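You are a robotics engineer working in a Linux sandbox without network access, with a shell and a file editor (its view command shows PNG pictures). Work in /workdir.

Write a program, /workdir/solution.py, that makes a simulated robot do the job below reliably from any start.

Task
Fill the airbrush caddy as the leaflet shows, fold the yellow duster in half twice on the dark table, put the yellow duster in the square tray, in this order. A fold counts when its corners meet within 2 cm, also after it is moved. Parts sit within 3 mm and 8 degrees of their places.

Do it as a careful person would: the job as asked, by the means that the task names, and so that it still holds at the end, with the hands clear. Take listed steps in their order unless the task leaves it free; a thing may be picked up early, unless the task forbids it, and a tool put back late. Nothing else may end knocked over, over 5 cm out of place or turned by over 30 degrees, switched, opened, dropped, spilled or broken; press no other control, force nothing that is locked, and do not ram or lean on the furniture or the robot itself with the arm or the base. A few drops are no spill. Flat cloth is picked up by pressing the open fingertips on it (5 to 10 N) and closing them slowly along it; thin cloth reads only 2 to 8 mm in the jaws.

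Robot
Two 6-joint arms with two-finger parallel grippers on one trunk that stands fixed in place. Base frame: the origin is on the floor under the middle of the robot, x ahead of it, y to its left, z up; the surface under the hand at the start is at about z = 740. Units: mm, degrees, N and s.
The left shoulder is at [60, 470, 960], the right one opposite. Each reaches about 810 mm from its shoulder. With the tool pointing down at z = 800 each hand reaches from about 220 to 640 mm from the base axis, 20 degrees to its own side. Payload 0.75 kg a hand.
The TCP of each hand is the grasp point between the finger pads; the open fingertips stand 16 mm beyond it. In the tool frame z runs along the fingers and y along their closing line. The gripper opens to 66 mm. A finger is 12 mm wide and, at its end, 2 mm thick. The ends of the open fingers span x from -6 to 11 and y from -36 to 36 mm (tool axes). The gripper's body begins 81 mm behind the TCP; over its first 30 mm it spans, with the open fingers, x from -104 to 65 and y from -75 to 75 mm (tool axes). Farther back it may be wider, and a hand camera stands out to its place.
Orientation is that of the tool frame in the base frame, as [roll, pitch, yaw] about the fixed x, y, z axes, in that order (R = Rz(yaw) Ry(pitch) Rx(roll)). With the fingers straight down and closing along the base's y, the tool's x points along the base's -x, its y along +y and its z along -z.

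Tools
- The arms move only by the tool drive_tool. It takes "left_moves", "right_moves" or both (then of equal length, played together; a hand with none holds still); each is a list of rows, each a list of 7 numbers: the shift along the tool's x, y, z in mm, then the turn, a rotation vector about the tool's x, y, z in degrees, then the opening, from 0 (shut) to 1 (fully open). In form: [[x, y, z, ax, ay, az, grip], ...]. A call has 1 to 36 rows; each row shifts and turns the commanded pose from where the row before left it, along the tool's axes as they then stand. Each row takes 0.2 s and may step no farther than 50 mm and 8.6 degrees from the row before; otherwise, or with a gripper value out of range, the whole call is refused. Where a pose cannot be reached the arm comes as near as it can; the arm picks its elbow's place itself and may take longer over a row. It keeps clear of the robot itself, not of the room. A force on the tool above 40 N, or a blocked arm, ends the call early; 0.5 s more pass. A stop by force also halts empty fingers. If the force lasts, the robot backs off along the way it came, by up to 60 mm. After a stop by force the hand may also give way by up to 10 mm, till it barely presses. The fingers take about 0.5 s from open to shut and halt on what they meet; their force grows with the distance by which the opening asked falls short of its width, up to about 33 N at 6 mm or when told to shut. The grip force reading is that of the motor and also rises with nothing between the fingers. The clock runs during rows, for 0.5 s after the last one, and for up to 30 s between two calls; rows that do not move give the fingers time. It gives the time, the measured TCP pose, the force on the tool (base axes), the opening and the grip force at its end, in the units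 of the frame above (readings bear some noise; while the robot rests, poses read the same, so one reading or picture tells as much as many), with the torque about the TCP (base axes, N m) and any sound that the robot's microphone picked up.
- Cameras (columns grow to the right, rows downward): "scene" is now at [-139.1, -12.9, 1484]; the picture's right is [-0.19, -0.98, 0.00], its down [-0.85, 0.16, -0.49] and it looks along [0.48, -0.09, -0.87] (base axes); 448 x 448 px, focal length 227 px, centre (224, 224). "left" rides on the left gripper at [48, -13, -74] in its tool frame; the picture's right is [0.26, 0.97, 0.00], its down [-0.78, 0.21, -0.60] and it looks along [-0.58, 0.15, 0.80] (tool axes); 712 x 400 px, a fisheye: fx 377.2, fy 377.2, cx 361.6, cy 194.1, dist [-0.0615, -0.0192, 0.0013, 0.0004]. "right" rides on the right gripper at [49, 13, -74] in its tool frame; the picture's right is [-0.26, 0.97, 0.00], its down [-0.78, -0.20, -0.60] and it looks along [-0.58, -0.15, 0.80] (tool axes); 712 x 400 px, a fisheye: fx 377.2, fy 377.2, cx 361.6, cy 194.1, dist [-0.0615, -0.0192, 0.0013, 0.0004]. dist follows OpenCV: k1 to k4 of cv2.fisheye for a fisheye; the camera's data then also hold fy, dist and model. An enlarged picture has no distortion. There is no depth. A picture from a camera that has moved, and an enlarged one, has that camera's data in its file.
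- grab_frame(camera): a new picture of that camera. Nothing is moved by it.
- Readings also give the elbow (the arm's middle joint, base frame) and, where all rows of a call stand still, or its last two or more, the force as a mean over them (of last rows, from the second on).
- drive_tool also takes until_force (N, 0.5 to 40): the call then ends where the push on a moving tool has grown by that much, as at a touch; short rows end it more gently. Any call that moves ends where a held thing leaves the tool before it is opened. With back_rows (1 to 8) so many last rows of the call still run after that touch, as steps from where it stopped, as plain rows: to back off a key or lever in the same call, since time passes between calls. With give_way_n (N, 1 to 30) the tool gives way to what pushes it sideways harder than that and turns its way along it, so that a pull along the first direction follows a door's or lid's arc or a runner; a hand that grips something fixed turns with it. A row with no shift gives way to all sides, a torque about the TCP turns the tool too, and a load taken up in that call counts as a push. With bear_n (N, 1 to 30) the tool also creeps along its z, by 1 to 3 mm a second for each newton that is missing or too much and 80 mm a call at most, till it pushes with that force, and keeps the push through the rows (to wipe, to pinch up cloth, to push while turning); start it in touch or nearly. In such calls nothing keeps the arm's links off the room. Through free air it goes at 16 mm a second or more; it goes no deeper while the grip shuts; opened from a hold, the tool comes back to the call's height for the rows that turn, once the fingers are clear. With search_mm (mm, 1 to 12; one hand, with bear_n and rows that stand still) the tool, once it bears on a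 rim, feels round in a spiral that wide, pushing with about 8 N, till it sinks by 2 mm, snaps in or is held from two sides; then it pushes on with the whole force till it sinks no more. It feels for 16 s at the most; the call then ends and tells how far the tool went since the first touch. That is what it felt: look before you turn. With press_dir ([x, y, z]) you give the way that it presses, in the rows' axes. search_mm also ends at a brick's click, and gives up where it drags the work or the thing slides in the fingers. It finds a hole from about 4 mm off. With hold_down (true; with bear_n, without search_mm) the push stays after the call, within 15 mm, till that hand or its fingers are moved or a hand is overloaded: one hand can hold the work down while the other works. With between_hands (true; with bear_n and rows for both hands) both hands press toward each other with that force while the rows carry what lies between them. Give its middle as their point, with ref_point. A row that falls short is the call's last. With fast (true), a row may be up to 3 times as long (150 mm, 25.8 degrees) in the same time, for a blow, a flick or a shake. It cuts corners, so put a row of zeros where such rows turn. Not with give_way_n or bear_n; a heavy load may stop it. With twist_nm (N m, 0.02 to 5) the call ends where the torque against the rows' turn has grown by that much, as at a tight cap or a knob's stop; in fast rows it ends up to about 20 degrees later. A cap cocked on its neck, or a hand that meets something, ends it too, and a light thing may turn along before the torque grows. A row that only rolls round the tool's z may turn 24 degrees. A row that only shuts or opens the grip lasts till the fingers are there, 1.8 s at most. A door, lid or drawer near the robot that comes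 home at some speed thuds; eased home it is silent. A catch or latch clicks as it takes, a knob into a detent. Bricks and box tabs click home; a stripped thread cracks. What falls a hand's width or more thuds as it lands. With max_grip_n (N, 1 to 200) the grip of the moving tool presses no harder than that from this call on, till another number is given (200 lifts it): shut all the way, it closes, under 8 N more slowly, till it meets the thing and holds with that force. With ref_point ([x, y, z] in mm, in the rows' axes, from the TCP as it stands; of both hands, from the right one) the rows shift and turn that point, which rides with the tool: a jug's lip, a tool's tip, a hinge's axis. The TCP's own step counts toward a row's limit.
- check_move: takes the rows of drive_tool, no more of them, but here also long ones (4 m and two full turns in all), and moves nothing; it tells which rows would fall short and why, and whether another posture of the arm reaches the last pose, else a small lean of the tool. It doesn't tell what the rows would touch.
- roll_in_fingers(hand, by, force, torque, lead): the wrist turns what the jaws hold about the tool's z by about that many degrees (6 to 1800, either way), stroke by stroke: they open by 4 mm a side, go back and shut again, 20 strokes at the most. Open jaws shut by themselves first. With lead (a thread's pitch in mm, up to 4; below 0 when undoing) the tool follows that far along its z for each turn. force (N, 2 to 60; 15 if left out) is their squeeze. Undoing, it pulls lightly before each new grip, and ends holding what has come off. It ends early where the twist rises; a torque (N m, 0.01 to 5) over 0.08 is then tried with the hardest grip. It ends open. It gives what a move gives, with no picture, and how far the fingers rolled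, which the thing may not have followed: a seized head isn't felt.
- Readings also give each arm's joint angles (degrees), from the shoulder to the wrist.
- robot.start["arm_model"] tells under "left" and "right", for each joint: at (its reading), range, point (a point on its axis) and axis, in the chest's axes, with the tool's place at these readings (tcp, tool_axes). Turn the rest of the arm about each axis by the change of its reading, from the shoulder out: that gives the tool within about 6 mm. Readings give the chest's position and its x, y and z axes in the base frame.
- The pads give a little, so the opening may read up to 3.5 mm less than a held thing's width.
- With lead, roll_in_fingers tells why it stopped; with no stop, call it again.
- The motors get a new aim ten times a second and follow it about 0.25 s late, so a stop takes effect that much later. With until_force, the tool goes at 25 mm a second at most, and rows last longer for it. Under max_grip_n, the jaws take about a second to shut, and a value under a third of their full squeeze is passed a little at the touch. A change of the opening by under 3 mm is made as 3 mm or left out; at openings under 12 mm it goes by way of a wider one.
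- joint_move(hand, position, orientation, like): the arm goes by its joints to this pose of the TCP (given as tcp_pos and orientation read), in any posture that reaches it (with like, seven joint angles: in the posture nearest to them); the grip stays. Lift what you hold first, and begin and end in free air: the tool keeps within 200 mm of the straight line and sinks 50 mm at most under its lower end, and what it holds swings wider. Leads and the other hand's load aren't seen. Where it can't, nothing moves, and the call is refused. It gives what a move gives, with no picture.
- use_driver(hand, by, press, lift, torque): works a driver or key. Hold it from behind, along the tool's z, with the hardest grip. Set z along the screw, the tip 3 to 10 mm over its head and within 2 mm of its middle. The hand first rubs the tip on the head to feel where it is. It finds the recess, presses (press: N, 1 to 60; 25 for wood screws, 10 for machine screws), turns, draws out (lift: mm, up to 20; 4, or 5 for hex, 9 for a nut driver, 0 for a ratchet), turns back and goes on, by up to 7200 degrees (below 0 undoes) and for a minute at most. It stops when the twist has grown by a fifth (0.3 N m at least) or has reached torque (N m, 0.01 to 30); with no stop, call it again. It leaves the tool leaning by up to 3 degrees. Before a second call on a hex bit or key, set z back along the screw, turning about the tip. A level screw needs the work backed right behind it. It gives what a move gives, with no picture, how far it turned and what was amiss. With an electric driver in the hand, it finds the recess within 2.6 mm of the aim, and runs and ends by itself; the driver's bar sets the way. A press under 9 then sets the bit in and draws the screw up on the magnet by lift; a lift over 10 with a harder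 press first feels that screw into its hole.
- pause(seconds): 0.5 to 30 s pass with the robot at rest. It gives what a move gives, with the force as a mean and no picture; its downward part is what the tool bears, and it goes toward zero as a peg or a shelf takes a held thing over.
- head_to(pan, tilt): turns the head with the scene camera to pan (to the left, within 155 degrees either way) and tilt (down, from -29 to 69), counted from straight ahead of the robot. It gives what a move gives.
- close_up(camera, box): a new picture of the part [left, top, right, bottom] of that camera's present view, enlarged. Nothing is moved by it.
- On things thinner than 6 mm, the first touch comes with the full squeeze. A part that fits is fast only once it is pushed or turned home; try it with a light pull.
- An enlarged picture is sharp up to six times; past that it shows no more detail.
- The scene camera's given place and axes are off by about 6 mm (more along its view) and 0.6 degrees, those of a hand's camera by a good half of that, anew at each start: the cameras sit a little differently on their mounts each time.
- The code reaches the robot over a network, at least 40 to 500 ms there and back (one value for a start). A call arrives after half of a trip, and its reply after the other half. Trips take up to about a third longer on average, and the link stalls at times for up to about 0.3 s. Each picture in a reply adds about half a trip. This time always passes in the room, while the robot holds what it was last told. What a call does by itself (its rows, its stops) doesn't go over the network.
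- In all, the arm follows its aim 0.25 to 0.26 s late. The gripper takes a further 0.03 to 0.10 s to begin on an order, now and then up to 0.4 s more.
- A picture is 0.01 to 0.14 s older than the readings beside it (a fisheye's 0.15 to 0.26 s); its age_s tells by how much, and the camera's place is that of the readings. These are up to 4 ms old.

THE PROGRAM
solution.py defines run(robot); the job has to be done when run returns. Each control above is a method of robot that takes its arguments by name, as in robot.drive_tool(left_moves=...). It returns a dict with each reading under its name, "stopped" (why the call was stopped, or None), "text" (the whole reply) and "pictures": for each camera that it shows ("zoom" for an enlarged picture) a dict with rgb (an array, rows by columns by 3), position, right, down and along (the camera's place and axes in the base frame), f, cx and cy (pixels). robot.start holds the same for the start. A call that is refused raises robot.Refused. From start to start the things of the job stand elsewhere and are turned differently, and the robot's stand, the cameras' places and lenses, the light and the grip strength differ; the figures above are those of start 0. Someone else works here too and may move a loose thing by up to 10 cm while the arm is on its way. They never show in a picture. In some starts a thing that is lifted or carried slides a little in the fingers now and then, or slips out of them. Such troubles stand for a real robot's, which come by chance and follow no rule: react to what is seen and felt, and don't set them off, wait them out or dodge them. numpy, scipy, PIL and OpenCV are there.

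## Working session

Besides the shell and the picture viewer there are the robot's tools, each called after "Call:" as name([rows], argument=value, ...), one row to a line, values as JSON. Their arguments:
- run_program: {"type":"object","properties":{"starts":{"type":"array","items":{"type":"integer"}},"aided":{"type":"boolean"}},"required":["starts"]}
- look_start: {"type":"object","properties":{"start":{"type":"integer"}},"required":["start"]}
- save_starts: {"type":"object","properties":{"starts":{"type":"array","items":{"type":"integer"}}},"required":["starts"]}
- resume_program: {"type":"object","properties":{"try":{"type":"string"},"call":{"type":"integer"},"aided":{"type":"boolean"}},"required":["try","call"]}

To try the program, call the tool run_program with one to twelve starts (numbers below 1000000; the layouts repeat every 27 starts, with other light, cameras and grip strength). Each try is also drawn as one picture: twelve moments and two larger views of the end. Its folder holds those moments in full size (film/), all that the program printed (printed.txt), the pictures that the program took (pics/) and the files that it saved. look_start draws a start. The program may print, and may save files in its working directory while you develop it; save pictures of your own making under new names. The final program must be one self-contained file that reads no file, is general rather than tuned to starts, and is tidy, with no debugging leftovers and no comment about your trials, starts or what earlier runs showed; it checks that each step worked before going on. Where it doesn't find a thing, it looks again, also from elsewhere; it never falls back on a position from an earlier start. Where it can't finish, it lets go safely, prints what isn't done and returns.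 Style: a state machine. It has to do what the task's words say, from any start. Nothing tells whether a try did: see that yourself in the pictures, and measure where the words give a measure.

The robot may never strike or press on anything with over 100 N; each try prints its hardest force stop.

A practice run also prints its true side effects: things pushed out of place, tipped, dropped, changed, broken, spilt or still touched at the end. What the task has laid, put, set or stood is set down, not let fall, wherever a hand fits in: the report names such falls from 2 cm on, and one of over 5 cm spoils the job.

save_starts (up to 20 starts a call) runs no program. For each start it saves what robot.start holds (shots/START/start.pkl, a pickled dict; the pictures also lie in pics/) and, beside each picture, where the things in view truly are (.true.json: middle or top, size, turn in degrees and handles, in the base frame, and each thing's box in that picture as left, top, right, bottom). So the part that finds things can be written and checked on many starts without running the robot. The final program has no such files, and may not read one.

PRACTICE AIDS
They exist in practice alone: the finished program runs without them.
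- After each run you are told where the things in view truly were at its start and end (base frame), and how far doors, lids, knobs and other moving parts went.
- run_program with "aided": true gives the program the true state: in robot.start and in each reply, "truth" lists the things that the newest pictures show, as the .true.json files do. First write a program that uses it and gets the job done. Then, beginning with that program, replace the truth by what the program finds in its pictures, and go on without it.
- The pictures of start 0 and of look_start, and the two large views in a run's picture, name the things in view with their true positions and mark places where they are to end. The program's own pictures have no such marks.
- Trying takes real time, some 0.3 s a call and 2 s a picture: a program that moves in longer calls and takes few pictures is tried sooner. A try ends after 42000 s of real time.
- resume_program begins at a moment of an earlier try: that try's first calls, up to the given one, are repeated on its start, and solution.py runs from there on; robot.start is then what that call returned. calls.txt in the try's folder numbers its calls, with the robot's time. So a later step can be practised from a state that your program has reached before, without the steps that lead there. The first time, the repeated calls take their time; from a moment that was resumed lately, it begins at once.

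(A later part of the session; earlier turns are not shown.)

```bash
cd /workdir; cat src/35_scene.py; cat src/10_geometry.py
```

```text
# --------------------------------------------------------------- the scene

class Head:
    """The scene camera, with the correction that makes the table level in its pictures."""
    DOUBT = spread(7, 0.7)

    def __init__(self, link):
        self.link, self.correction, self.tones = link, np.eye(4), np.float32([5.25, -0.04, 0])
        self.f = link.robot.start['pictures']['scene']['f']
        self.eye = np.array(link.robot.start['pictures']['scene']['position'])

    def survey(self, target, columns=3, rows=2, f=1200):
        """Turn to a point and join enlarged pictures into one view."""
        way = target - self.eye
        self.link.call('head_to', pan=float(bearing(way)), tilt=float(np.clip(90 - angle(way, -Z), 0, 68)))
        tile = int(round(448 * self.f / f))
        left, top = 224 - columns * tile // 2, 224 - rows * tile // 2
        boxes = [[left + i * tile, top + j * tile, left + (i + 1) * tile, top + (j + 1) * tile]
                 for j in range(rows) for i in range(columns)]
        view = self.stitch([self.link.call('close_up', camera='scene', box=box)['pictures']['zoom'] for box in boxes], columns)
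        self.T = view.T
        return view

    def glance(self, points):
        """One enlarged picture that holds the points, without turning the head."""
        uv = View(np.zeros((1, 1, 3), np.uint8), self.f, (224, 224), self.T).project(points)
        half = max(np.ptp(uv, axis=0).max() / 2 + 2, 38)
        centre = np.clip((uv.min(0) + uv.max(0)) / 2, half, 448 - half)
        box = np.r_[centre - half, centre + half].astype(int).tolist()
        view = self.stitch([self.link.call('close_up', camera='scene', box=box)['pictures']['zoom']], 1)
        balance(view, self.tones)
        return view

    def stitch(self, tiles, columns):
        """Join tiles, each brought to the exposure of its neighbours."""
        def gain(a, b):
            return np.median((a.mean(0) + 2) / (b.mean(0) + 2))
        images = [tile['rgb'].astype(np.float32) for tile in tiles]
        for k, image in enumerate(images):
            gains = [gain(images[k - columns][-2:], image[:2])] if k >= columns else []
            if k % columns:
                gains.append(gain(images[k - 1][:, -2:].swapaxes(0, 1), image[:, :2].swapaxes(0, 1)))
            image *= np.mean(gains or 1)
        rgb = np.vstack([np.hstack(images[k:k + columns]) for k in range(0, len(images), columns)])
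        first = tiles[0]
        return View(rgb.clip(0, 255).astype(np.uint8), first['f'], (first['cx'], first['cy']),
                    camera_pose(first) @ self.correction)

    def confirms(self, view, world):
        """Whether the caddy is still where it was."""
        caddy = world.caddy
        found = search(caddy, view, spread([2, 2, 0.3], [0.05, 0.05, 1]), world.others())
        return found.found > 0.5 and norm(twist_between(caddy.T, found.T) * (1, 1, 0, 0, 0, 2)) < 2

    def level(self, view, caddy):
        """Fit the caddy and its board, and correct the camera so that they lie flat. Gives the caddy's pose."""
        both = Compound([(CADDY, np.eye(4)), (BOARD, BOARD_FROM_CADDY)], (-91, 0, 0), 230)
        for shape, reaches in ((CADDY, (7, 5, 3.5, 2.5)), (both, (5, 3.5, 2.5, 2, 1.5)), (both, (2, 1.5))):
            H = lever(caddy[:3, 3] - view.eye)
            doubt = H @ self.DOUBT @ H.T + spread([60, 60, 0.1], [0.01, 0.01, 10])
            found = fit(Thing('caddy', shape, caddy), [view], doubt, reaches=reaches)
            if found.found < 0.4:
                raise Trouble('the caddy is not seen')
            error = self.DOUBT @ H.T @ np.linalg.solve(doubt, twist_between(caddy, found.T))
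            level = twisted(view.T, -error)
            seen = level @ inverse(view.T) @ found.T
            caddy = pose(turn(Z * bearing(seen[:3, 0])), (*seen[:2, 3], BOARD_Z))
            self.correction, view.T = self.correction @ inverse(view.T) @ level, level
        return caddy


def find_caddy(view):
    """The rough pose of the caddy, by the pattern of its holes and rings seen from above."""
    low, step, half = np.array([200, -600]), 2.0, 66
    flat = tones(view.from_above(low, (900, 800), BOARD_Z + Caddy.TOP, step)[0]) * View.EDGE_WEIGHTS
    cells = np.dstack(np.meshgrid(*[np.arange(-half, half + 1) * step] * 2, [0], indexing='ij'))
    best = (-1, None)
    for heading in range(-45, 46, 3):
        local = cells @ turn(Z * heading)
        on_top = CADDY.rack.distance(local + Z) < 0
        pattern = np.zeros(local.shape, np.float32)
        for _, ring, place, radius in KIT.values():
            out = norm(local[..., :2] - place) - radius
            pattern[out < Caddy.RING_WIDTH] = np.subtract(TONES[ring][0], TONES['wood'][0]) * View.EDGE_WEIGHTS
            pattern[out < 0] = (-0.6, 0, 0)
        pattern[on_top] -= pattern[on_top].mean(0)
        mask = on_top.astype(np.float32)
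        mean, square = (cv2.filter2D(image, -1, mask / mask.sum()) for image in (flat, flat * flat))
        match = sum(cv2.filter2D(flat[..., k], -1, pattern[..., k] * mask) for k in range(3))
        match /= np.sqrt(((square - mean * mean).sum(-1) + 0.01) * mask.sum() * (pattern[on_top] ** 2).sum())
        cell = np.unravel_index(match.argmax(), match.shape)
        if match[cell] > best[0]:
            best = (match[cell], pose(turn(Z * heading), (*(low + np.array(cell) * step), BOARD_Z)))
    note('caddy match', best[0])  # dev
    if best[0] < 0.4:
        raise Trouble('the caddy is not seen')
    return best[1]


def board_tones(view, world):
    """The board's tones in a view: the reference for that camera's colours."""
    grid = np.stack(np.meshgrid(np.linspace(-160, 10, 18), np.linspace(-140, 140, 28), 0), -1).reshape(-1, 3)
    points = carry(world.board.T, grid)
    points = points[view.visible(points, world.others())]
    if len(points) < 40:
        return None
    return np.median(sample(view.sharp, view.project(points)), 0) / View.EDGE_WEIGHTS


def balance(view, reference):
    """Set a view's reference tones; its exposure is the one that best explains the backdrops."""
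    pixels = view.sharp[::12, ::12].reshape(-1, 3) / View.EDGE_WEIGHTS - reference
    exposures = np.arange(-0.6, 0.61, 0.05, dtype=np.float32)[:, None] * np.float32(X)
    fitness = [np.log(Colours(pixels - exposure).backdrop).mean() - exposure[0] ** 2 for exposure in exposures]
    view.balance = reference + exposures[np.argmax(fitness)]


def attitudes(shape):
    """Rotations in which a part may be found, each with a cost for being unusual."""
    if shape is AIRBRUSH:
        return [(turn(Z * heading) @ turn(X * roll), 0.02) for heading in range(0, 360, 6) for roll in (0, 180)]
    return [(np.eye(3), 0)] + [(turn(Z * heading) @ turn(Y * tilt), cost)
                               for tilt, step, cost in ((24, 45, 0.08), (90, 15, 0.08)) for heading in range(0, 360, step)]


def lowered(world, thing, eye):
    """A thing moved along the line of sight to where it rests on something."""
    way = (thing.middle - eye) / (eye[2] - thing.middle[2])
    points = carry(thing.T, thing.shape.surface(4)[0])
    drops = points[:, 2].min() - TABLE_Z - np.arange(0, 40, 0.5)
    gaps = np.min([floor.distance(points + drops[:, None, None] * way).min(1) for floor in world.floors], 0)
    first = np.argmax(gaps > -1.5)
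    return thing.at(shifted(thing.T, way * drops[first + np.argmax(np.minimum(gaps[first:first + 4], -0.1))]))


def wobble(world, thing):
    """How many mm a thing is from standing steadily on what lies under it."""
    points = carry(thing.T, thing.shape.surface(3)[0])
    gaps = np.min([floor.distance(points) for floor in world.floors], 0)
    weight = carry(thing.T, thing.shape.middle + Y * 16 * (thing.shape is AIRBRUSH))
    for gap in range(1, 12):
        feet = points[gaps < gap, :2].astype(np.float32)
        if len(feet) > 2 and cv2.pointPolygonTest(cv2.convexHull(feet), tuple(weight[:2]), False) >= 0:
            break
    return gap


def merit_of(view, thing, others=()):
    """How well a thing at a pose explains a view: about 1 where it is right."""
    inside, around = view.colour_match(thing, others)
    thing.why = (view.edge_match(thing, others), inside, around)  # dev
    return view.edge_match(thing, others) + 0.7 * (min(inside, 0.75) - around)


FAINT_COLOURS = ('black', 'brass', 'steel')


class Finder:
    """Finds loose parts anywhere in a view by their colours and outlines."""

    def __init__(self, view, world):
        self.view, self.world = view, world
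        self.shrink = max(1.6 * view.scale(view.on_plane(view.size / 2, BOARD_Z)), 1)
        small = cv2.resize(view.rgb, None, fx=1 / self.shrink, fy=1 / self.shrink, interpolation=cv2.INTER_AREA)
        self.colours = Colours(tones(small) - view.balance)
        uv = (np.dstack(np.indices(small.shape[:2])[::-1]) + 0.5) * self.shrink
        ground = view.on_plane(uv, BOARD_Z + 20)
        self.open = ((world.reachable(ground) | world.reachable(view.on_plane(uv, TABLE_Z)))
                     * np.where(world.caddy.distance(ground - 10 * Z) < 0, 0.4, 1))
        self.sure = []

    def spots(self, material, count):
        """Places in the picture with a patch of a colour."""
        likeness = self.colours[material]
        score = (cv2.GaussianBlur(likeness, (0, 0), 3) - cv2.GaussianBlur(likeness, (0, 0), 12)) * self.open
        spots = (np.array([cell[::-1] for cell in peaks(score, 8, 40) if score[cell] > 0.04]).reshape(-1, 2) + 0.5) * self.shrink
        return spots[self.view.visible(self.view.on_plane(spots, TABLE_Z - 5), self.sure)][:count] if len(spots) else []

    def matches(self, name, uv, key):
        """The best fits of a part whose key colour is near a pixel, each with its merit."""
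        view, shape, reach = self.view, shape_of(name), 17
        centre = view.on_plane(uv, BOARD_Z + 10)
        scale = view.scale(centre)
        patch = Patch(view, uv, (1.6 * shape.reach + reach + 5) * scale, scale)
        points, materials = shape.surface(3)
        anchor, rough = points[materials == key].mean(0), []
        for rotation, cost in attitudes(shape):
            lying_cup = key == 'steel' and rotation[2, 2] < 0.5
            thing = Thing(name, shape, pose(rotation, centre - rotation @ (shape.middle if lying_cup else anchor)))
            score = (cv2.GaussianBlur(patch.edge_score(*view.trace(thing.T, *view.outline(thing)), reach * scale), (0, 0), 1)
                     + 0.4 * patch.colour_score(*view.coloured(thing), reach * scale))
            cell = peaks(score, 1, 1)[0]
            shift = view.on_plane(uv + patch.shifts(score)[cell], centre[2]) - centre
            rough.append((score[cell] - cost, thing.at(shifted(thing.T, shift)), cost))
        rough.sort(key=lambda match: -match[0])
        fits = [self.refined(thing, cost) for merit, thing, cost in rough[:4] if merit > max(0.3, rough[0][0] - 0.15)]
        if shape is AIRBRUSH and fits:
            best = max(fits, key=lambda match: match[0])[1]
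            rolled = [best.at(best.T @ pose(turn(X * roll))) for roll in range(0, 360, 15)]
            rolled = [thing for thing in rolled if -0.5 < thing.T[2, 1] < 0.75]
            rolled.sort(key=lambda thing: 0.02 * wobble(self.world, lowered(self.world, thing, view.eye)) - merit_of(view, thing))
            fits += [self.refined(thing, 0.02) for thing in rolled[:6]]
        return fits

    def refined(self, thing, cost):
        view = self.view
        doubt = spread([4, 4, 1], 7 if cost else 1.5)
        found = fit(lowered(self.world, thing, view.eye), [view], doubt, reaches=(7, 5, 3.5, 2.5, 2, 1.5))
        thing = lowered(self.world, thing.at(found.T), view.eye)
        sight = np.r_[unit(thing.middle - view.eye), 0, 0, 0] * (4 if cost else 1)
        thing.plain = not cost
        thing.doubt = (np.linalg.inv(np.linalg.inv(doubt) + found.information / 20) + spread([2, 2, 1], 0.7)
                       + np.outer(sight, sight))
        cost += 0.025 * max(wobble(self.world, thing) - 2, 0) + 0.15 * (self.world.caddy.distance(thing.middle - 25 * Z) < 0)
        return merit_of(view, thing, self.sure) - cost - (not self.world.reachable(thing.middle)), thing

    def find(self, names):
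        """Give each part the best match that no other part has taken."""
        taken, matches = [part for part in self.world.parts.values() if part.name not in names], []
        self.sure = list(taken)
        for name in sorted(names, key=lambda name: (key_colour(name) in FAINT_COLOURS, -shape_of(name).reach)):
            key = key_colour(name)
            own = [match for uv in self.spots(key, 10 if key in FAINT_COLOURS else 4) for match in self.matches(name, uv, key)]
            self.sure += [thing for merit, thing in sorted(own, key=lambda match: -match[0])[:1] if merit > 1.05 and key != 'steel']
            matches += own
        found = {}
        self.all = matches  # dev
        for merit, thing in sorted(matches, key=lambda match: -match[0]):
            core = carry(thing.T, thing.shape.surface(5)[0] * 0.7 + thing.shape.middle * 0.3)
            if merit > 0.6 and thing.name not in found and all(other.distance(core).min() > 0 for other in taken):
                found[thing.name] = thing
                thing.merit = merit  # dev
                taken.append(thing)
        return found


class Flat:
    """A thin thing with a closed outline in its xy plane."""

    def __init__(self, outline):
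        self.outline, self.middle, self.reach = outline, outline.mean(0), 0

    def edges(self, eye, step):
        return self.outline, unit(np.roll(self.outline, -2, 0) - np.roll(self.outline, 2, 0))


def yellow_outline(view, low, high, height):
    """The outline of the largest yellow patch in a rectangle at one height, and its area."""
    flat, covered = view.from_above(low, high, height, 1)
    image = tones(cv2.GaussianBlur(flat, (0, 0), 0.8)) - view.balance
    mask = cv2.morphologyEx(np.uint8(Colours(image).yellowness * covered > 0.5), cv2.MORPH_OPEN, np.ones((3, 3), np.uint8))
    # The sheen on a fold is paler than the rest.
    mask |= cv2.morphologyEx(mask, cv2.MORPH_CLOSE, np.ones((15, 15), np.uint8)) & (image[..., 2] > 0.22) & (image[..., 0] > -0.1)
    contours = cv2.findContours(mask, cv2.RETR_EXTERNAL, cv2.CHAIN_APPROX_NONE)[0]
    if not contours or max(map(cv2.contourArea, contours)) < 150:
        raise Trouble('the duster is not seen')
    contour = max(contours, key=cv2.contourArea)
    return np.c_[contour[:, 0, ::-1] + low, np.full(len(contour), height)], cv2.contourArea(contour)


def cloth_rim(view, near, reach=50):
    """The duster's outline round a place."""
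    return yellow_outline(view, near[:2] - reach, near[:2] + reach, near[2])[0]


def cloth_corner(view, near, outward, reach=50):
    """The duster's corner that points outward, sought round a place."""
    rim, outward = cloth_rim(view, near, reach), unit(outward)
    along = rim @ outward
    corner = rim[along > along.max() - 1].mean(0) + outward
    if abs(corner - near).max() > reach - 3 or not view.visible(corner + np.outer((2, 4), outward), []).all():
        raise Trouble("the duster's corner is not seen")
    return corner


class Cloth:
    """The duster's outline and corners as a view shows them, taken to lie at one height."""

    def __init__(self, view, height=TABLE_Z + 1):
        rim, self.area = yellow_outline(view, (150, -800), (850, 700), height)
        if self.area < 6000:
            raise Trouble('the duster is not seen')
        self.whole = view.covers(view.project(rim), 6).all()
        self.middle = rim.mean(0)
        self.outline = rim + unit(rim - self.middle) * 0.5
        self.heading = (cv2.minAreaRect(np.float32(rim[:, :2]))[2] + 45) % 90 - 45
        self.size = np.ptp(rim @ turn(Z * self.heading), axis=0)[:2]
        # Near right, far right, far left, near left.
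        self.corners = np.array([self.outline[np.argmax(self.outline @ towards(self.heading + diagonal))]
                                 for diagonal in (-135, -45, 45, 135)])

    @property
    def folds(self):
        """How many folds the outline's size tells of; None where it fits no number."""
        for folds, size in enumerate(((262, 262), (262, 132), (135, 135))):
            if abs(self.size - size).max() < 30 and self.area > 0.8 * self.size.prod():
                return folds
        return None

    def edge_near(self, point, outward):
        """Where a line through a point leaves the duster."""
        offsets = self.outline - point
        along = offsets @ outward
        return point + outward * along[norm(offsets - np.outer(along, outward)) < 5].max(initial=-99)

    def landmark(self):
        smooth = sum(np.roll(self.outline, k, 0) for k in range(-2, 3))[::4] / 5
        return Thing('duster', Flat(smooth - self.middle), pose(position=self.middle), spread([1.5, 1.5, 1], 0.3))


def find_tray(view):
    """The tray, as a light square on dark ground."""
    low, step, half = np.array([150, -800]), 4.0, 42
    flat, covered = view.from_above(low, (850, 700), TABLE_Z + 12, step)
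    image = tones(flat) - view.balance
    light = np.clip(image[..., 0] - 2 * abs(image[..., 2] - 0.12) + 0.25, 0, 0.4) / 0.4
    cells = np.dstack(np.meshgrid(*[np.arange(-half, half + 1) * step] * 2, [0], indexing='ij'))
    best = (-1, None)
    for heading in range(-45, 45, 5):
        out = abs(cells @ turn(Z * heading)).max(-1)
        inside, border = np.float32(out < 92), np.float32((out > 108) & (out < 120))
        score = (cv2.filter2D(np.float32(light * covered), -1, inside / inside.sum())
                 - cv2.filter2D(np.float32(np.where(covered, light, 0.7)), -1, border / border.sum()))
        cell = np.unravel_index(score.argmax(), score.shape)
        if score[cell] > best[0]:
            best = (score[cell], pose(turn(Z * heading), (*(low + np.array(cell) * step), TABLE_Z)))
    note('tray match', best[0], best[1][:3, 3])  # dev
    if best[0] < 0.5:
        raise Trouble('the tray is not seen')
    tray = Thing('tray', TRAY, best[1])
    found = search(tray, view, spread([4, 4, 0.3], [0.1, 0.1, 2]))
    return tray.at(found.T) if found.found > 0.5 else tray
"""Fill the airbrush caddy, fold the duster twice and lay it in the tray.

Units are mm and degrees. A pose is a 4x4 matrix. A twist is a shift and a
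rotation vector, in world axes, about the origin of the pose it applies to.
The world is the robot's base frame as the levelled scene camera sees it.
"""
import itertools
import re
from collections import Counter
from contextlib import suppress

import cv2
import numpy as np
from scipy.linalg import block_diag
from scipy.spatial import cKDTree
from scipy.spatial.transform import Rotation

cv2.setNumThreads(1)

X, Y, Z = np.eye(3)
RAD = np.pi / 180


# ---------------------------------------------------------------- geometry

def norm(v):
    return np.linalg.norm(v, axis=-1)


def unit(v):
    v = np.asarray(v, float)
    return v / np.maximum(norm(v), 1e-9)[..., None]


def turn(vector):
    return cv2.Rodrigues(np.asarray(vector, float) * RAD)[0]


def turn_of(matrix):
    return Rotation.from_matrix(matrix).as_rotvec() / RAD


def angle(a, b):
    return np.arccos(np.clip(unit(a) @ unit(b), -1, 1)) / RAD


def bearing(v):
    return np.arctan2(v[1], v[0]) / RAD


def towards(heading):
    return np.array([np.cos(heading * RAD), np.sin(heading * RAD), 0.0])


def wrap(degrees):
    return (degrees + 180) % 360 - 180


def pose(rotation=None, position=(0, 0, 0)):
    T = np.eye(4)
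    if rotation is not None:
        T[:3, :3] = rotation
    T[:3, 3] = position
    return T


def inverse(T):
    return pose(T[:3, :3].T, -T[:3, :3].T @ T[:3, 3])


def carry(T, points):
    return np.asarray(points) @ T[:3, :3].T + T[:3, 3]


def shifted(T, shift):
    T = T.copy()
    T[..., :3, 3] += shift
    return T


def twisted(T, twist):
    T = shifted(T, twist[:3])
    T[..., :3, :3] = turn(twist[3:]) @ T[..., :3, :3]
    return T


def twist_between(A, B):
    return np.r_[B[:3, 3] - A[:3, 3], turn_of(B[:3, :3] @ A[:3, :3].T)]


def lever(arm):
    """The matrix that restates a twist about a point `arm` away."""
    M = np.eye(6)
    M[:3, 3:] = np.cross(np.eye(3), arm).T * RAD
    return M


def swing(a, b):
    """The shortest rotation that takes direction a to direction b."""
    axis = np.cross(a, b)
    if norm(axis) < 1e-6:
        axis = np.cross(a, X if abs(unit(a)[0]) < 0.7 else Y)
    return turn(unit(axis) * angle(a, b))


def spread(shift, tilt, axes=None):
    """Covariance of a twist from standard deviations along the given axes."""
    B = np.diag(np.r_[np.ones(3) * shift, np.ones(3) * tilt])
    if axes is not None:
        B = np.kron(np.eye(2), axes) @ B
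    return B @ B.T


def pointing(heading, lean=0.0):
    """Tool axes: fingers down, then leaning towards a heading, camera behind."""
    return turn(Z * heading) @ turn(-Y * lean) @ np.diag([-1.0, 1.0, -1.0])
```

```bash
cd /workdir; cat src/20_shapes.py; cat dev/hooks.py
```

```text
# ------------------------------------------------------------------ shapes
# A shape gives its signed distance, the edges and the coloured surface that
# an eye may see, and a sphere (middle, reach) that holds it.

TABLE_Z = 740.0
BOARD_Z = 750.0


def ring_points(radius, height, step, least=8):
    a = np.linspace(0, 2 * np.pi, max(least, int(2 * np.pi * radius / step)), endpoint=False)
    out = np.c_[np.cos(a), np.sin(a), 0 * a]
    return out * radius + Z * height, np.cross(Z, out)


def line_points(a, b, step):
    a, b = np.array(a, float), np.array(b, float)
    count = max(1, int(round(norm(b - a) / step)))
    along = (np.arange(count)[:, None] + 0.5) / count
    return a + along * (b - a), np.tile(unit(b - a), (count, 1))


def joined(pieces):
    return tuple(np.concatenate(column) for column in zip(*pieces))


def box_distance(points, low, high):
    out = np.maximum(np.array(low) - points, points - np.array(high))
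    return norm(np.maximum(out, 0)) + np.minimum(out.max(-1), 0)


class Round:
    """A body of revolution about z. Each profile row holds a radius, a height
    and the material from there to the next row."""

    def __init__(self, profile, faint=()):
        self.r = np.array([row[0] for row in profile], float)
        self.z = np.array([row[1] for row in profile], float)
        self.materials = [row[2] for row in profile[:-1]]
        self.rims = [i for i in range(len(profile)) if self.r[i] > 0 and i not in faint]
        self.radius, self.height = self.r.max(), self.z.max()
        self.middle = Z * (self.z.min() + self.height) / 2
        self.reach = np.hypot(self.radius, np.ptp(self.z) / 2)

    def distance(self, points):
        z = points[..., 2]
        side = np.hypot(points[..., 0], points[..., 1]) - np.interp(z, self.z[1:-1], self.r[1:-1])
        end = np.maximum(self.z[0] - z, z - self.height)
        return np.hypot(np.maximum(side, 0), np.maximum(end, 0)) + np.minimum(np.maximum(side, end), 0)

    def edges(self, eye, step):
        pieces = [ring_points(self.r[i], self.z[i], step) for i in self.rims]
        for r0, z0, r1, z1 in zip(self.r, self.z, self.r[1:], self.z[1:]):
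            if z1 - z0 < 2.5:
                continue
            cosine = (r0 + (eye[2] - z0) * (r1 - r0) / (z1 - z0)) / max(np.hypot(*eye[:2]), 1e-6)
            if abs(cosine) < 1:
                for side in (1, -1):
                    out = towards(bearing(eye) + side * np.arccos(cosine) / RAD)
                    pieces.append(line_points(out * r0 + Z * z0, out * r1 + Z * z1, step))
        return joined(pieces)

    def surface(self, step, eye=None):
        points, materials = [], []
        for r0, z0, r1, z1, material in zip(self.r, self.z, self.r[1:], self.z[1:], self.materials):
            for r, _, z in line_points((r0, 0, z0), (r1, 0, z1), step)[0]:
                ring = ring_points(r, z, step, least=3)[0]
                if eye is not None:
                    normal = unit(unit(ring * (1, 1, 0)) * (z1 - z0) - Z * (r1 - r0))
                    ring = ring[(normal * unit(eye - ring)).sum(1) > 0.35]
                points.append(ring)
                materials += [material] * len(ring)
        return np.concatenate(points), np.array(materials)


class Compound:
    """Several shapes, each at its own pose."""

    def __init__(self, members, middle, reach):
        self.members = [(shape, T, inverse(T)) for shape, T in members]
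        self.middle, self.reach = np.array(middle, float), reach

    def distance(self, points):
        return np.min([shape.distance(carry(back, points)) for shape, _, back in self.members], 0)

    def edges(self, eye, step):
        pieces = []
        for shape, T, back in self.members:
            points, tangents = shape.edges(carry(back, eye), step)
            pieces.append((carry(T, points), tangents @ T[:3, :3].T))
        return joined(pieces)

    def surface(self, step, eye=None):
        pieces = []
        for shape, T, back in self.members:
            points, materials = shape.surface(step, None if eye is None else carry(back, eye))
            pieces.append((carry(T, points), materials))
        return joined(pieces)


class Block:
    """A box whose edges are those of its top."""

    def __init__(self, low, high):
        self.low, self.high = np.array(low, float), np.array(high, float)
        self.middle, self.reach = (self.low + self.high) / 2, norm(self.high - self.low) / 2

    def distance(self, points):
        return box_distance(points, self.low, self.high)

    def edges(self, eye, step):
        (x0, y0, _), (x1, y1, z) = self.low, self.high
        corners = [(x0, y0, z), (x1, y0, z), (x1, y1, z), (x0, y1, z), (x0, y0, z)]
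        return joined([line_points(a, b, 2 * step) for a, b in zip(corners, corners[1:])])


def standing(radius, foot, *rows, faint=()):
    """A round part with a chamfered foot, given from the chamfer upwards."""
    return Round([(0, 0, foot), (radius - 1.1, 0, foot), (radius, 1.1, foot), *rows, (0, rows[-1][1], None)],
                 faint=(1, *(3 + i for i in faint)))


def bottle(colour, radius=12, shoulder=41):
    return standing(radius, colour, (radius, 7, colour + ' label'), (radius, 28, colour), (radius, shoulder, colour),
                    (8.2, shoulder + 3, colour), (8.2, shoulder + 13, colour), (4, shoulder + 15, colour),
                    (3, shoulder + 21, colour), faint=(0, 1))


def cup(radius, height):
    return standing(radius, 'mirror', (radius, height - 4.5, 'steel'), (3, height - 2.5, 'mirror'),
                    (2, height, 'steel'))


# The airbrush lies along its x axis, nose first; its air valve points along y.
BARREL = Round([(0, -75, 'red'), (3, -75, 'red'), (6.3, -35, 'red'), (6.3, -5, 'chrome'),
                (6, 45, 'chrome'), (2, 75, 'chrome'), (0, 75, None)], faint=(2, 4))
VALVE = Round([(0, 3, 'chrome'), (5.5, 3, 'chrome'), (5.5, 24, 'chrome'), (4.4, 24, 'chrome'),
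               (4.4, 32, 'chrome'), (0, 32, None)], faint=(1, 3))
TRIGGER = Round([(0, -16, 'chrome'), (4, -16, 'chrome'), (4, -14, 'chrome'), (1.3, -14, 'chrome'),
                 (1.3, -5, 'chrome'), (0, -5, None)], faint=(3, 4))
BARREL_AXIS, VALVE_AXIS = pose(turn(Y * 90)), pose(turn(-X * 90), X * 18)
AIRBRUSH = Compound([(BARREL, BARREL_AXIS), (VALVE, VALVE_AXIS), (TRIGGER, VALVE_AXIS)], (0, 0, 0), 76)
AIRBRUSH.radius = BARREL.radius

# The round parts in the leaflet's order: shape, ring colour, and the place and
# radius of the hole on the caddy (x away from its front, y to the left).
KIT = {
    'moisture trap': (standing(10.5, 'teal', (10.5, 26, 'black'), (10.5, 38, 'black'), (5, 38, 'black'),
                               (5, 45, 'black'), faint=(2,)),
                      'black', (4, 15.2), 10.9),
    'small colour cup': (cup(8.5, 27), 'steel', (4, 55.2), 8.95),
    'large colour cup': (cup(13, 30), 'steel', (4, 98.2), 13.45),
    'needle oil bottle': (standing(8.45, 'purple', (8.45, 4, 'purple label'), (8.45, 16, 'purple'),
                                   (8.45, 23, 'purple'), (8.2, 33.5, 'purple'), (4, 36, 'purple'),
                                   (3, 42, 'purple'), faint=(0, 1, 2)),
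                          'purple', (4, -101.8), 8.9),
    'nozzle pot': (standing(9.5, 'orange', (9.5, 18, 'orange'), (9.5, 27, 'orange'), (8.6, 28, 'orange'),
                            faint=(0, 2)),
                   'orange', (4, -61.8), 9.9),
    'brass hose coupler': (standing(7, 'brass', (7, 16, 'brass'), (7, 29, 'brass'), (6.5, 30, 'brass'),
                                    (2.8, 30, 'bore'), faint=(1,)),
                           'brass', (4, -23.8), 7.45),
    'cleaner bottle': (bottle('white', 15, 47), 'white', (49.8, 94.2), 15.55),
    'green paint bottle': (bottle('green'), 'green', (49.8, -97.8), 12.3),
    'blue paint bottle': (bottle('blue'), 'blue', (49.8, -50.8), 12.3),
    'yellow paint bottle': (bottle('yellow'), 'yellow', (49.8, -3.8), 12.3),
    'red paint bottle': (bottle('red'), 'red', (49.8, 43.2), 12.3),
}


def shape_of(name):
    return KIT[name][0] if name in KIT else AIRBRUSH


def key_colour(name):
    return KIT[name][1] if name in KIT else 'red'


class Caddy:
    """The caddy, with its origin under its middle at the height of the board."""
    TOP, SHELF, FLOOR, RING_WIDTH = 21.0, 13.0, 9.0, 3.5
    GROOVE = pose(turn(Z * 90), (-36.9, 0.2, FLOOR + BARREL.radius))
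    SHELF_EDGE = [(-16.2, 120), (-72.2, 120), (-72.2, 25.9), (-44.3, 25.9), (-44.3, 76.7), (-29.5, 76.7),
                  (-29.5, -76.7), (-44.3, -76.7), (-44.3, 10.7), (-72.2, 10.7), (-72.2, -120), (-16.2, -120)]
    middle, reach = Z * 10, 141

    def __init__(self):
        self.rack = Block((-16.2, -120, 0), (73.8, 120, self.TOP))
        self.shelf = Block((-72.2, -120, 0), (-16.2, 120, self.SHELF))

    def distance(self, points):
        return np.minimum(self.rack.distance(points), self.shelf.distance(points))

    def edges(self, eye, step):
        pieces = [self.rack.edges(eye, step)]
        for a, b in zip(self.SHELF_EDGE, self.SHELF_EDGE[1:]):
            pieces.append(line_points((*a, self.SHELF), (*b, self.SHELF), 2 * step))
        for _, _, (x, y), radius in KIT.values():
            for r in (radius, radius + self.RING_WIDTH):
                points, tangents = ring_points(r, self.TOP, step)
                pieces.append((points + (x, y, 0), tangents))
        return joined(pieces)


class Tray:
    """The square tray, with its origin under its middle."""
    HALF, RIM, FLOOR = 100.0, 22.0, 4.0
    middle, reach = Z * 11, 142

    def __init__(self):
        self.outside = Block((-self.HALF, -self.HALF, 0), (self.HALF, self.HALF, self.RIM))
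        self.hollow = Block((4 - self.HALF, 4 - self.HALF, self.FLOOR), (self.HALF - 4, self.HALF - 4, 500))

    def distance(self, points):
        return np.maximum(self.outside.distance(points), -self.hollow.distance(points))

    def edges(self, eye, step):
        return self.outside.edges(eye, step)


CADDY, TRAY = Caddy(), Tray()
BOARD = Block((-170, -150, -10), (170, 150, 0))
BOARD_FROM_CADDY = pose(position=(-91, 0, 0))


class Fingers:
    """Both fingers at one opening, in the tool frame."""
    TIP = 16.0
    DEPTHS = np.array([0, 58, 64, 76, 85, 97.0])
    BACK = np.array([-1, -21.5, -27, -31, -22, -22.0])
    FRONT = np.array([8.5, 20.7, 29, 32, 22, 22.0])
    middle, reach = -Z * 33, 85

    def __init__(self, opening):
        self.half = opening / 2 + 0.5

    def section(self, depth):
        """Spans in x and in |y| at a depth behind the fingertips."""
        return (np.interp(depth, self.DEPTHS, self.BACK), np.interp(depth, self.DEPTHS, self.FRONT),
                self.half + 0.09 * depth, self.half + np.minimum(2.9 + 0.41 * depth, 27))

    def distance(self, points):
        x, y, depth = points[..., 0], abs(points[..., 1]), self.TIP - points[..., 2]
        back, front, inner, outer = self.section(np.clip(depth, 0, None))
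        return np.max([back - x, x - front, inner - y, y - outer, -depth], 0)

    def points(self):
        out = []
        for depth in (0, 5, 10, 16, 23, 30, 38, 46, 55, 64, 76, 88):
            back, front, inner, outer = self.section(depth)
            for x in np.linspace(back, front, 2 + depth // 20):
                out += [(x, side * y, self.TIP - depth) for side in (1, -1) for y in (inner, outer)]
        return np.array(out)


class Fingertips:
    """The outline of the fingers' ends as the hand camera sees it."""
    middle, reach = Z * Fingers.TIP, 0

    def __init__(self, opening):
        self.fingers = Fingers(opening)

    def edges(self, eye, step):
        (back, front, inner, outer), far = self.fingers.section(0), self.fingers.section(32)
        tip = Fingers.TIP
        return joined([line_points(np.multiply(a, (1, side, 1)), np.multiply(b, (1, side, 1)), 1) for side in (1, -1)
                       for a, b in (((back, inner, tip), (far[0], far[2], tip - 32)),
                                    ((front, outer, tip), (far[1], far[3], tip - 32)),
                                    ((back + 0.5, inner, tip), (front - 0.5, inner, tip)))])


def hand_points(side):
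    """Points on the rail, the hand camera, the mount opposite it and the wrist."""
    rail = [(x, y, -81) for x in (-22, -7, 7, 22) for y in np.linspace(-76, 76, 11)]
    plate = [(x, y, -107) for x in (-36, 36) for y in np.linspace(-76, 76, 11)]
    camera = [(x, y - 15 * side, z) for x, z in ((42, -83), (48, -74), (57, -70), (63, -78), (68, -87))
              for y in (-10, 0, 10)]
    mount = [(x, y, z) for x, z in ((-37, -86), (-60, -112), (-74, -106), (-87, -100), (-100, -94), (-114, -118))
             for y in (-21, -7, 7, 21)]
    wrist = [(x, y, z) for x in (-30, 30) for y in (-30, 0, 30) for z in (-135, -170, -205)]
    return np.array(rail + plate + camera + mount + wrist, float)


class Thing:
    """A shape at a pose, with the covariance of that pose."""

    def __init__(self, name, shape, T, doubt=spread(1.5, 2)):
        self.name, self.shape, self.T, self.doubt = name, shape, T, doubt
        self.plain = True       # whether it is beyond doubt which way up it is

    def at(self, T):
        return Thing(self.name, self.shape, T, self.doubt)

    @property
    def middle(self):
        return carry(self.T, self.shape.middle)

    def distance(self, points):
        return self.shape.distance(carry(inverse(self.T), points))


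# ======================================================== dev hooks
import pickle, time, os
np.set_printoptions(linewidth=200, suppress=True, precision=2)
_LOG = []
_state = {'n': 0, 'calls': 0, 'pics': 0, 't': 0}
def note(*a):
    with open('notes.txt', 'a') as f:
        print(f"[{_state['calls']} {_state['t']:.0f}s]", *[np.round(x, 2) if isinstance(x, (np.ndarray, float, list)) else x for x in a], file=f)
def _overlay(view, thing, T, others, tag):
    im = (255 * (view.rgb[:, :, ::-1] / 255) ** .75).astype('u1').copy()
    for TT, col in ((thing.T, (255, 255, 0)), (T, (255, 0, 255))):
        p, _ = view.outline(thing.at(TT), others)
        for u, v in view.project(carry(TT, p))[::1 if TT is T else 3] - .5: cv2.circle(im, (int(u * 16), int(v * 16)), 18, col, -1, cv2.LINE_AA, 4)
    _state['n'] += 1; os.makedirs('ov', exist_ok=True); name = f"{_state['calls']:03d}_{_state['n']:03d}"
    cv2.putText(im, name + ' ' + tag, (5, 22), 0, .7, (0, 255, 0), 2); cv2.imwrite(f'ov/{name}.jpg', im)
_search = search
def search(thing, view, doubt, others=()):
    f = _search(thing, view, doubt, others)
    note('  search', thing.name, twist_between(thing.T, f.T), round(f.found, 2), f.count)
    _overlay(view, thing, f.T, others, f'{thing.name} {f.found:.2f}')
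    return f
_call = Link.call
def _logged(self, control, **k):
    r = _call(self, control, **k); _state['calls'] += 1; _state['t'] = r.get('time_s', _state['t'])
    if r.get('stopped'): note('STOPPED', r['stopped'])
    if control == 'drive_tool': [note('TEXT', l[:200]) for l in r['text'].split('\n') if any(w in l for w in ('reach', 'heard', 'sound'))]
    with open('calls.pkl', 'ab') as f: pickle.dump((control, k, dict(r)), f)
    return r
Link.call = _logged
def truth_things(reply):
    t = reply.get('truth') or []
    return {x['name']: x for x in (t['things'] if isinstance(t, dict) else t)}

_find = Finder.find
def _find_logged(self, names):
    t0 = time.process_time(); found = _find(self, names); v = self.view
    _state['n'] += 1; name = f"{_state['calls']:03d}_{_state['n']:03d}"; os.makedirs('ov', exist_ok=True)
    pickle.dump(dict(rgb=v.rgb, f=v.f, centre=v.centre, T=v.T, balance=v.balance, hand=v.hand and (v.hand.shape.half * 2 - 1, v.hand.T), caddy=self.world.caddy.T,
                     parts={n: p.T for n, p in self.world.parts.items()}, names=names), open(f'ov/{name}.pkl', 'wb'))
    im = (255 * (v.rgb[:, :, ::-1] / 255) ** .75).astype('u1').copy()
    for t in found.values():
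        for u, w in v.project(carry(t.T, v.outline(t)[0])) - .5: cv2.circle(im, (int(u * 16), int(w * 16)), 14, (255, 0, 255), -1, cv2.LINE_AA, 4)
        rival = max([m for m, o in self.all if o.name == t.name and (norm(o.middle - t.middle) > 8 or angle(o.T[:3, 2], t.T[:3, 2]) > 30)] + [0])
        if len(names) < 3 or not t.plain or t.merit < .9 or rival > t.merit - .1:
            note('  found', t.name, t.middle, t.T[:3, 2], round(t.merit, 2), np.array(t.why), 'rival', round(rival, 2))
    cv2.putText(im, name + ' find', (5, 22), 0, .7, (0, 255, 0), 2); cv2.imwrite(f'ov/{name}.jpg', im)
    note('FIND', len(found), 'of', len(names), str([n for n in names if n not in found]), round(time.process_time() - t0), 's')
    return found
Finder.find = _find_logged
def _freeze(o):
    for k in ('AIRBRUSH', 'CADDY', 'BOARD', 'TRAY'):
        if o is globals()[k]: return ('@', k)
    for k in KIT:
        if o is KIT[k][0]: return ('@kit', k)
    if isinstance(o, (Link, Planner)): return ('@' + type(o).__name__,)
    if globals().get(type(o).__name__) is type(o) and hasattr(o, '__dict__') and not isinstance(o, dict): return ('@obj', type(o).__name__, _freeze(o.__dict__))
    if type(o) is dict: return {k: _freeze(v) for k, v in o.items()}
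    if type(o) is list: return [_freeze(v) for v in o]
    return o
def _thaw(o, link):
    if type(o) is tuple and o and isinstance(o[0], str) and o[0][0] == '@':
        if o[0] == '@': return globals()[o[1]]
        if o[0] == '@kit': return KIT[o[1]][0]
        if o[0] == '@Link': return link
        if o[0] == '@Planner': return None
        x = object.__new__(globals()[o[1]]); x.__dict__.update(_thaw(o[2], link)); return x
    if type(o) is dict: return {k: _thaw(v, link) for k, v in o.items()}
    if type(o) is list: return [_thaw(v, link) for v in o]
    return o
def save_job(job, tag):
    os.makedirs('jobs', exist_ok=True); pickle.dump((_freeze(job), dict(_state)), open(f"jobs/{_state['calls']}.pkl", 'wb')); note('STATE', tag)
def load_job(robot, path):
    frozen, state = pickle.load(open(path, 'rb')); link = Link(robot); job = _thaw(frozen, link); _state.update(state)
    job.world.__dict__.pop('floors', 0); job.world.set_caddy(job.world.caddy.T); job.planner = Planner(job.world, job.arms); return job
```

```bash
cd /workdir/dev; cat an9.py | head -30; cat an10.py; cat ov.py; ls ../runs | cut -c1-3 | sort | uniq -c | tr '\n' ' '
```

```text
import pickle,glob,sys,re,numpy as np
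np.set_printoptions(linewidth=200,suppress=True,precision=0)
def recs(d):
    out=[]
    try:
        with open(d+'/et.pkl','rb') as f:
            while 1: out.append(pickle.load(f))
    except (EOFError,FileNotFoundError): pass
    return out
def runs(r): return sorted(glob.glob(f'/workdir/runs/{r}_start*'),key=lambda s:int(s.split('start')[1]))
def v(a): return '('+','.join(f'{x:.0f}' for x in a)+')'
if __name__=='__main__':
  for d in runs(sys.argv[1]):
    R=recs(d); P=R[0]['P']; print('==',d.split('start')[1],*[f'{k}={P[k]}' for k in sys.argv[3].split(',')]); L=open(d+'/notes.txt').read().split('\n')
    print('   ',[l.split('] ',1)[1][:70] for l in L if 'TROUBLE' in l or 'STOPPED' in l and 'held' not in l or 'not seen' in l or 'CRASH' in l])
    for r in R:
        c=r['c']
        if c is None or not re.match(sys.argv[2],r['tag']): continue
        if r['tag'][0] in '1h': print('  ',r['tag'].ljust(9),'near',v(c[2]-c[1]),'far',v(c[3]-c[0]),' c2-tip',v(c[2]-r['tips'][0]),v(c[3]-r['tips'][1]),np.round(r['jaws'],1).tolist())
        else: print('  ',r['tag'].ljust(9),v(c[0]),*[v(c[k]-c[0]) for k in(3,2,1)],'ALL',round(np.linalg.norm(c[:,None]-c,axis=-1).max()),np.round(r['jaws'],1).tolist())
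from an9 import *
for d in runs(sys.argv[1]):
    R=recs(d)
    if not R: print(d,'none'); continue
    P=R[0]['P']; L=open(d+'/notes.txt').read().split('\n')
    print('==',d.split('start')[1],*[f'{k}={P[k]}' for k in sys.argv[3].split(',') if k],[l.split('] ',1)[1][8:60] for l in L if 'TROUBLE' in l or 'CRASH' in l])
    for r in R:
        c=r['c']
        if c is None or not re.match(sys.argv[2],r['tag']): continue
        if r['tag'][0] in '1h': print('  ',r['tag'].ljust(11),'bot y',v(c[[1,0],1]),'near',v(c[2]-c[1]),'far',v(c[3]-c[0]),'tipz',v(r['tips'][:,2]-740),np.round(r['jaws'],1).tolist() if max(r['jaws'])<20 else '')
        else: print('  ',r['tag'].ljust(11),v(c[0]),*[v(c[k]-c[0]) for k in(3,2,1)],'ALL',round(np.linalg.norm(c[:,None]-c,axis=-1).max()),np.round(r['jaws'],1).tolist() if min(r['jaws'])<20 else '')
import sys,glob,cv2,numpy as np
# usage: ov.py size run:pattern ...
size=int(sys.argv[1]); ims=[]
for a in sys.argv[2:]:
    r,pats=a.split(':')
    for p in pats.split(','):
        for f in sorted(glob.glob(f'/workdir/runs/{r}/ov/{p}*.jpg')): ims.append(cv2.resize(cv2.imread(f),(size,size),interpolation=cv2.INTER_AREA))
cols=min(len(ims),2000//size); ims+=[ims[0]*0]*(-len(ims)%cols)
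cv2.imwrite('/workdir/dev/a.png',np.vstack([np.hstack(ims[i:i+cols]) for i in range(0,len(ims),cols)]))
      1 003       1 004       4 005       3 006       1 007       3 008       1 009       2 010       1 011       1 012       1 013       1 014       6 015       9 016      12 017      12 018      12 019      12 020      12 021       1 022      12 023       2 024       2 025 
```

```bash
cd /workdir/dev; for r in 019 020 021 023; do echo RUN $r; python an10.py $r '2 (opened|stroked|smoothed)|quarter|stowed' gap,tilt,opening,wedge | grep -B1 -E "^   (2 |quarter|stowed)" | grep -v '^--' | cut -c1-130; done | head -90
```

```text
RUN 019
RUN 020
RUN 021
== 768 gap=5 tilt=(0, 2, 9, 0, 8) opening=(0, 35, 44, 0, 44) wedge=(0, False, True) ['only one layer is in the fingers', 'only one
   2 opened    (560,-22,741) (-8,0,13) (-260,2,10) (-257,0,0) ALL 260 
   2 opened    (564,-22,741) (-7,1,13) (-252,-9,16) (-254,4,5) ALL 254 
   2 opened    (573,-23,741) (-7,2,12) (-259,-3,14) (-251,9,7) ALL 259 
== 876 gap=5 tilt=(0, 2, 12, 0, 8) opening=(0, 35, 38, 0, 44) wedge=(0, False, True) ['only one layer is in the fingers', 'only on
   2 opened    (559,-29,741) (-4,-6,12) (-254,11,8) (-252,8,0) ALL 254 
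   2 opened    (573,-28,741) (-8,-3,12) (-262,7,7) (-255,8,0) ALL 262 
   2 opened    (575,-24,741) (-8,-3,12) (-263,1,5) (-252,2,0) ALL 263 
== 984 gap=5 tilt=(0, 2, 7, 0, 8) opening=(0, 35, 38, 0, 44) wedge=(0, False, True) ['fill the fingers do not get round the moistu
   2 opened    (548,-6,741) (-5,-7,13) (-257,-18,11) (-257,-16,0) ALL 258 
   2 opened    (546,-14,741) (-5,-7,13) (-252,-2,11) (-252,-4,7) ALL 252 
   2 opened    (482,-6,741) (-6,-2,2) (1,4,16) (-9,2,9) ALL 17 
   2 stroked   (484,-8,740) (-5,-1,1) (10,6,1) (-2,3,1) ALL 17 [0.0, 0.0]
   2 smoothed  (484,-7,741) (-6,-2,2) (7,6,11) (-3,6,6) ALL 18 [0.0, 0.0]
RUN 023
== 999 gap=(0, 5, -5, 0, 5) tilt=(0, 2, 1, 0, 8) opening=(0, 35, 32, 0, 44) wedge=(0, 1, 1) ['fill the move was stopped: stopped i
   2 opened    (478,-14,741) (-2,-10,10) (-21,0,31) (-50,1,8) ALL 51 
   2 stroked   (490,-15,740) (-1,-7,1) (-14,-16,17) (-59,4,12) ALL 60 [1.4, 0.0]
   2 smoothed  (489,-15,741) (-2,-8,7) (-11,-13,38) (-60,3,9) ALL 61 [1.4, 0.0]
== 1027 gap=(0, 5, -3, 0, 5) tilt=(0, 2, 1, 0, 8) opening=(0, 35, 37, 0, 44) wedge=(0, 1, 1) ['fill the move was stopped: stopped 
   2 opened    (469,-13,741) (-1,-2,12) (-52,6,22) (-51,3,6) ALL 57 
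   2 stroked   (469,-14,740) (0,2,4) (-33,8,24) (-42,-4,21) ALL 47 [0.0, 0.0]
   2 smoothed  (469,-13,741) (0,0,9) (-35,4,29) (-46,-6,15) ALL 49 [0.0, 0.0]
   quarter     (469,-13,741) (0,0,9) (-35,4,29) (-46,-6,15) ALL 49 
   stowed      (526,-338,745) (0,-2,8) (-30,5,31) (-53,-11,13) ALL 56 
== 1141 gap=(0, 5, -3, 0, 5) tilt=(0, 2, 1, 0, 8) opening=(0, 35, 37, 0, 44) wedge=(0, 1, 1) []
   2 opened    (465,-25,741) (1,-4,5) (-17,-4,20) (-32,-18,23) ALL 43 
   2 stroked   (465,-25,740) (0,-4,1) (24,-3,2) (-33,-16,25) ALL 63 [0.0, 0.0]
   2 smoothed  (465,-25,741) (0,-3,2) (22,2,9) (-33,-16,24) ALL 60 [0.0, 0.0]
   quarter     (465,-25,741) (0,-3,2) (22,2,9) (-33,-16,24) ALL 60 
   stowed      (523,-277,745) (0,-8,1) (24,-10,6) (-35,-18,26) ALL 63 
== 1198 gap=(0, 5, -3, 0, 5) tilt=(0, 2, 1, 0, 8) opening=(0, 35, 32, 0, 44) wedge=(0, 1, 1) ['fill the fingers do not get round t
   2 opened    (517,-39,741) (-2,-42,3) (-40,-68,37) (-41,-11,13) ALL 87 
   2 stroked   (523,-40,740) (0,-41,4) (-24,-78,32) (-47,-15,13) ALL 88 [0.0, 0.0]
   2 smoothed  (522,-39,741) (1,-42,3) (-24,-78,32) (-46,-16,12) ALL 88 [0.0, 0.0]
   quarter     (522,-39,741) (1,-42,3) (-24,-78,32) (-46,-16,12) ALL 88 
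   stowed      (575,-330,745) (-10,-44,3) (-48,-75,20) (-65,-11,18) ALL 91 
== 1228 gap=(0, 5, -5, 0, 5) tilt=(0, 2, 1, 0, 8) opening=(0, 35, 32, 0, 44) wedge=(0, 1, 1) ['fill the nozzle pot is not where it
   2 opened    (460,-19,741) (2,-8,11) (-11,-8,25) (-103,-169,0) ALL 198 
   2 stroked   (484,-26,741) (-1,-5,6) (-24,-13,10) (-130,-148,0) ALL 197 [1.3, 0.0]
   2 smoothed  (487,-23,741) (1,-9,11) (-23,-12,33) (-130,-148,0) ALL 197 [1.3, 0.0]
== 1259 gap=(0, 5, -3, 0, 5) tilt=(0, 2, 1, 0, 8) opening=(0, 35, 37, 0, 44) wedge=(0, 1, 1) ['fill no way to take the airbrush', 
   2 opened    (530,3,741) (-12,-69,3) (25,-21,5) (-49,-18,17) ALL 75 
   2 stroked   (531,3,740) (-10,-69,4) (25,-18,8) (-48,-17,19) ALL 74 [0.0, 0.0]
   2 smoothed  (531,3,741) (-10,-69,3) (26,-19,5) (-48,-17,17) ALL 75 [0.0, 0.0]
   quarter     (531,3,741) (-10,-69,3) (26,-19,5) (-48,-17,17) ALL 75 
   quarter     (525,28,741) (-6,-69,3) (26,-17,4) (-49,-19,15) ALL 76 
   stowed      (560,-166,745) (-16,-66,3) (24,-13,0) (-41,-16,21) ALL 68 
== 1294 gap=(0, 5, -5, 0, 5) tilt=(0, 2, 1, 0, 8) opening=(0, 35, 37, 0, 44) wedge=(0, 1, 1) ['fill no way to take the airbrush', 
   2 opened    (472,-17,741) (-9,1,12) (-45,2,16) (-78,-16,23) ALL 83 
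   2 stroked   (472,-17,740) (-10,6,4) (-20,5,24) (-74,-16,29) ALL 81 [0.0, 0.0]
   2 smoothed  (472,-17,741) (-9,4,7) (-13,6,29) (-76,-16,27) ALL 82 [0.0, 0.0]
   quarter     (472,-17,741) (-9,4,7) (-13,6,29) (-76,-16,27) ALL 82 
   stowed      (537,-294,745) (-9,6,6) (5,14,22) (-84,-14,11) ALL 94 
== 1317 gap=(0, 5, -3, 0, 5) tilt=(0, 2, 1, 0, 8) opening=(0, 35, 32, 0, 44) wedge=(0, 1, 1) []
   2 opened    (474,-35,741) (-2,1,4) (3,3,16) (-112,-71,15) ALL 137 
   2 stroked   (474,-34,740) (-2,1,1) (4,6,12) (-95,-73,19) ALL 127 [0.0, 0.0]
   2 smoothed  (474,-34,741) (-2,1,1) (6,6,10) (-98,-72,18) ALL 130 [0.0, 0.0]
   quarter     (474,-34,741) (-2,1,1) (6,6,10) (-98,-72,18) ALL 130 
   stowed      (473,-341,745) (0,-2,2) (10,-1,12) (-109,-43,17) ALL 126 Traceback (most recent call last):
  File "/workdir/dev/an10.py", line 6, in <module>
    print('==',d.split('start')[1],*[f'{k}={P[k]}' for k in sys.argv[3].split(',') if k],[l.split('] ',1)[1][8:60] for l in L if 'TROUBLE' in l or 'CRASH' in l])
                                            ~^^^
KeyError: 'wedge'
Traceback (most recent call last):
  File "/workdir/dev/an10.py", line 6, in <module>
    print('==',d.split('start')[1],*[f'{k}={P[k]}' for k in sys.argv[3].split(',') if k],[l.split('] ',1)[1][8:60] for l in L if 'TROUBLE' in l or 'CRASH' in l])
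                                            ~^^^
KeyError: 'wedge'
```

```bash
cd /workdir/dev; for s in 1112 1259; do grep -E "corner|edge " ../runs/023_start$s/notes.txt | head -12 | cut -c1-110; done; ls ../runs/023_start1112/ov | grep _c_ | tr '\n' ' '; python ov.py 330 023_start1112:*c_1_corner 023_start1259:*c_1_corner
```

```text
[397 688s] edge left [1.42 0.37 0.  ]
[398 688s] edge right [ 0.35 -1.35  0.  ]
[413 723s] corner left [381.25 -30.59 741.  ] [14.04 13.96  0.  ]
[414 723s] corner right [622.91 -36.59 741.  ] [-2.04  7.96  0.  ]
[416 727s] corner left [378.3  -37.63 741.  ] [-2.96 -7.04  0.  ]
[417 727s] corner right [621.21 -30.08 741.  ] [-1.69  6.51  0.  ]
[424 737s] corner left [377.9  -38.28 741.  ] [-0.4  -0.65  0.  ]
[425 737s] corner not seen right
[425 737s] corner right [621.21 -30.08 741.  ] [0. 0. 0.]
[391 814s] edge left [-0.59 -7.63  0.  ]
[392 814s] edge right [-1.65 -1.35  0.  ]
[406 852s] corner left [381.71  14.09 741.  ] [16.29  2.96  0.  ]
[407 852s] corner right [639.6    2.51 741.  ] [18.37 -8.63  0.  ]
[409 856s] corner left [385.34   1.46 741.  ] [  3.63 -12.63   0.  ]
[410 856s] corner right [642.97  15.88 741.  ] [ 3.37 13.37  0.  ]
[416 869s] corner left [387.34  -0.62 741.  ] [ 2.   -2.08  0.  ]
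[417 869s] corner right [630.31  -4.71 741.  ] [-12.67 -20.59   0.  ]
[449 928s] edge left [-0.78 -6.72  0.  ]
[450 928s] edge right [-7.65  3.56  0.  ]
[464 949s] corner left [526.88  -7.22 742.  ] [ -1.66 -26.6    0.  ]
[465 949s] corner right [ 536.48 -114.88  742.  ] [ -4.1  -15.84   0.  ]
374_114_c_flat.jpg 397_125_c_1_edge.jpg 398_126_c_1_edge.jpg 402_127_c_1_before.jpg 406_128_c_1_held.jpg 407_129_c_1_held.jpg 410_130_c_1_turned.jpg 412_131_c_1_half_down.jpg 413_132_c_1_corner.jpg 414_133_c_1_corner.jpg 416_134_c_1_corner.jpg 417_135_c_1_corner.jpg 421_136_c_1_at_66.jpg 423_137_c_1_at_40.jpg 424_138_c_1_corner.jpg 425_139_c_1_corner.jpg 429_140_c_1_laid.jpg 430_141_c_1_laid.jpg 433_142_c_1_opened.jpg 434_143_c_1_opened.jpg 440_144_c_1_stroked.jpg 441_145_c_1_stroked.jpg 443_146_c_1_smoothed.jpg 444_147_c_1_smoothed.jpg 456_149_c_rumpled.jpg 
```

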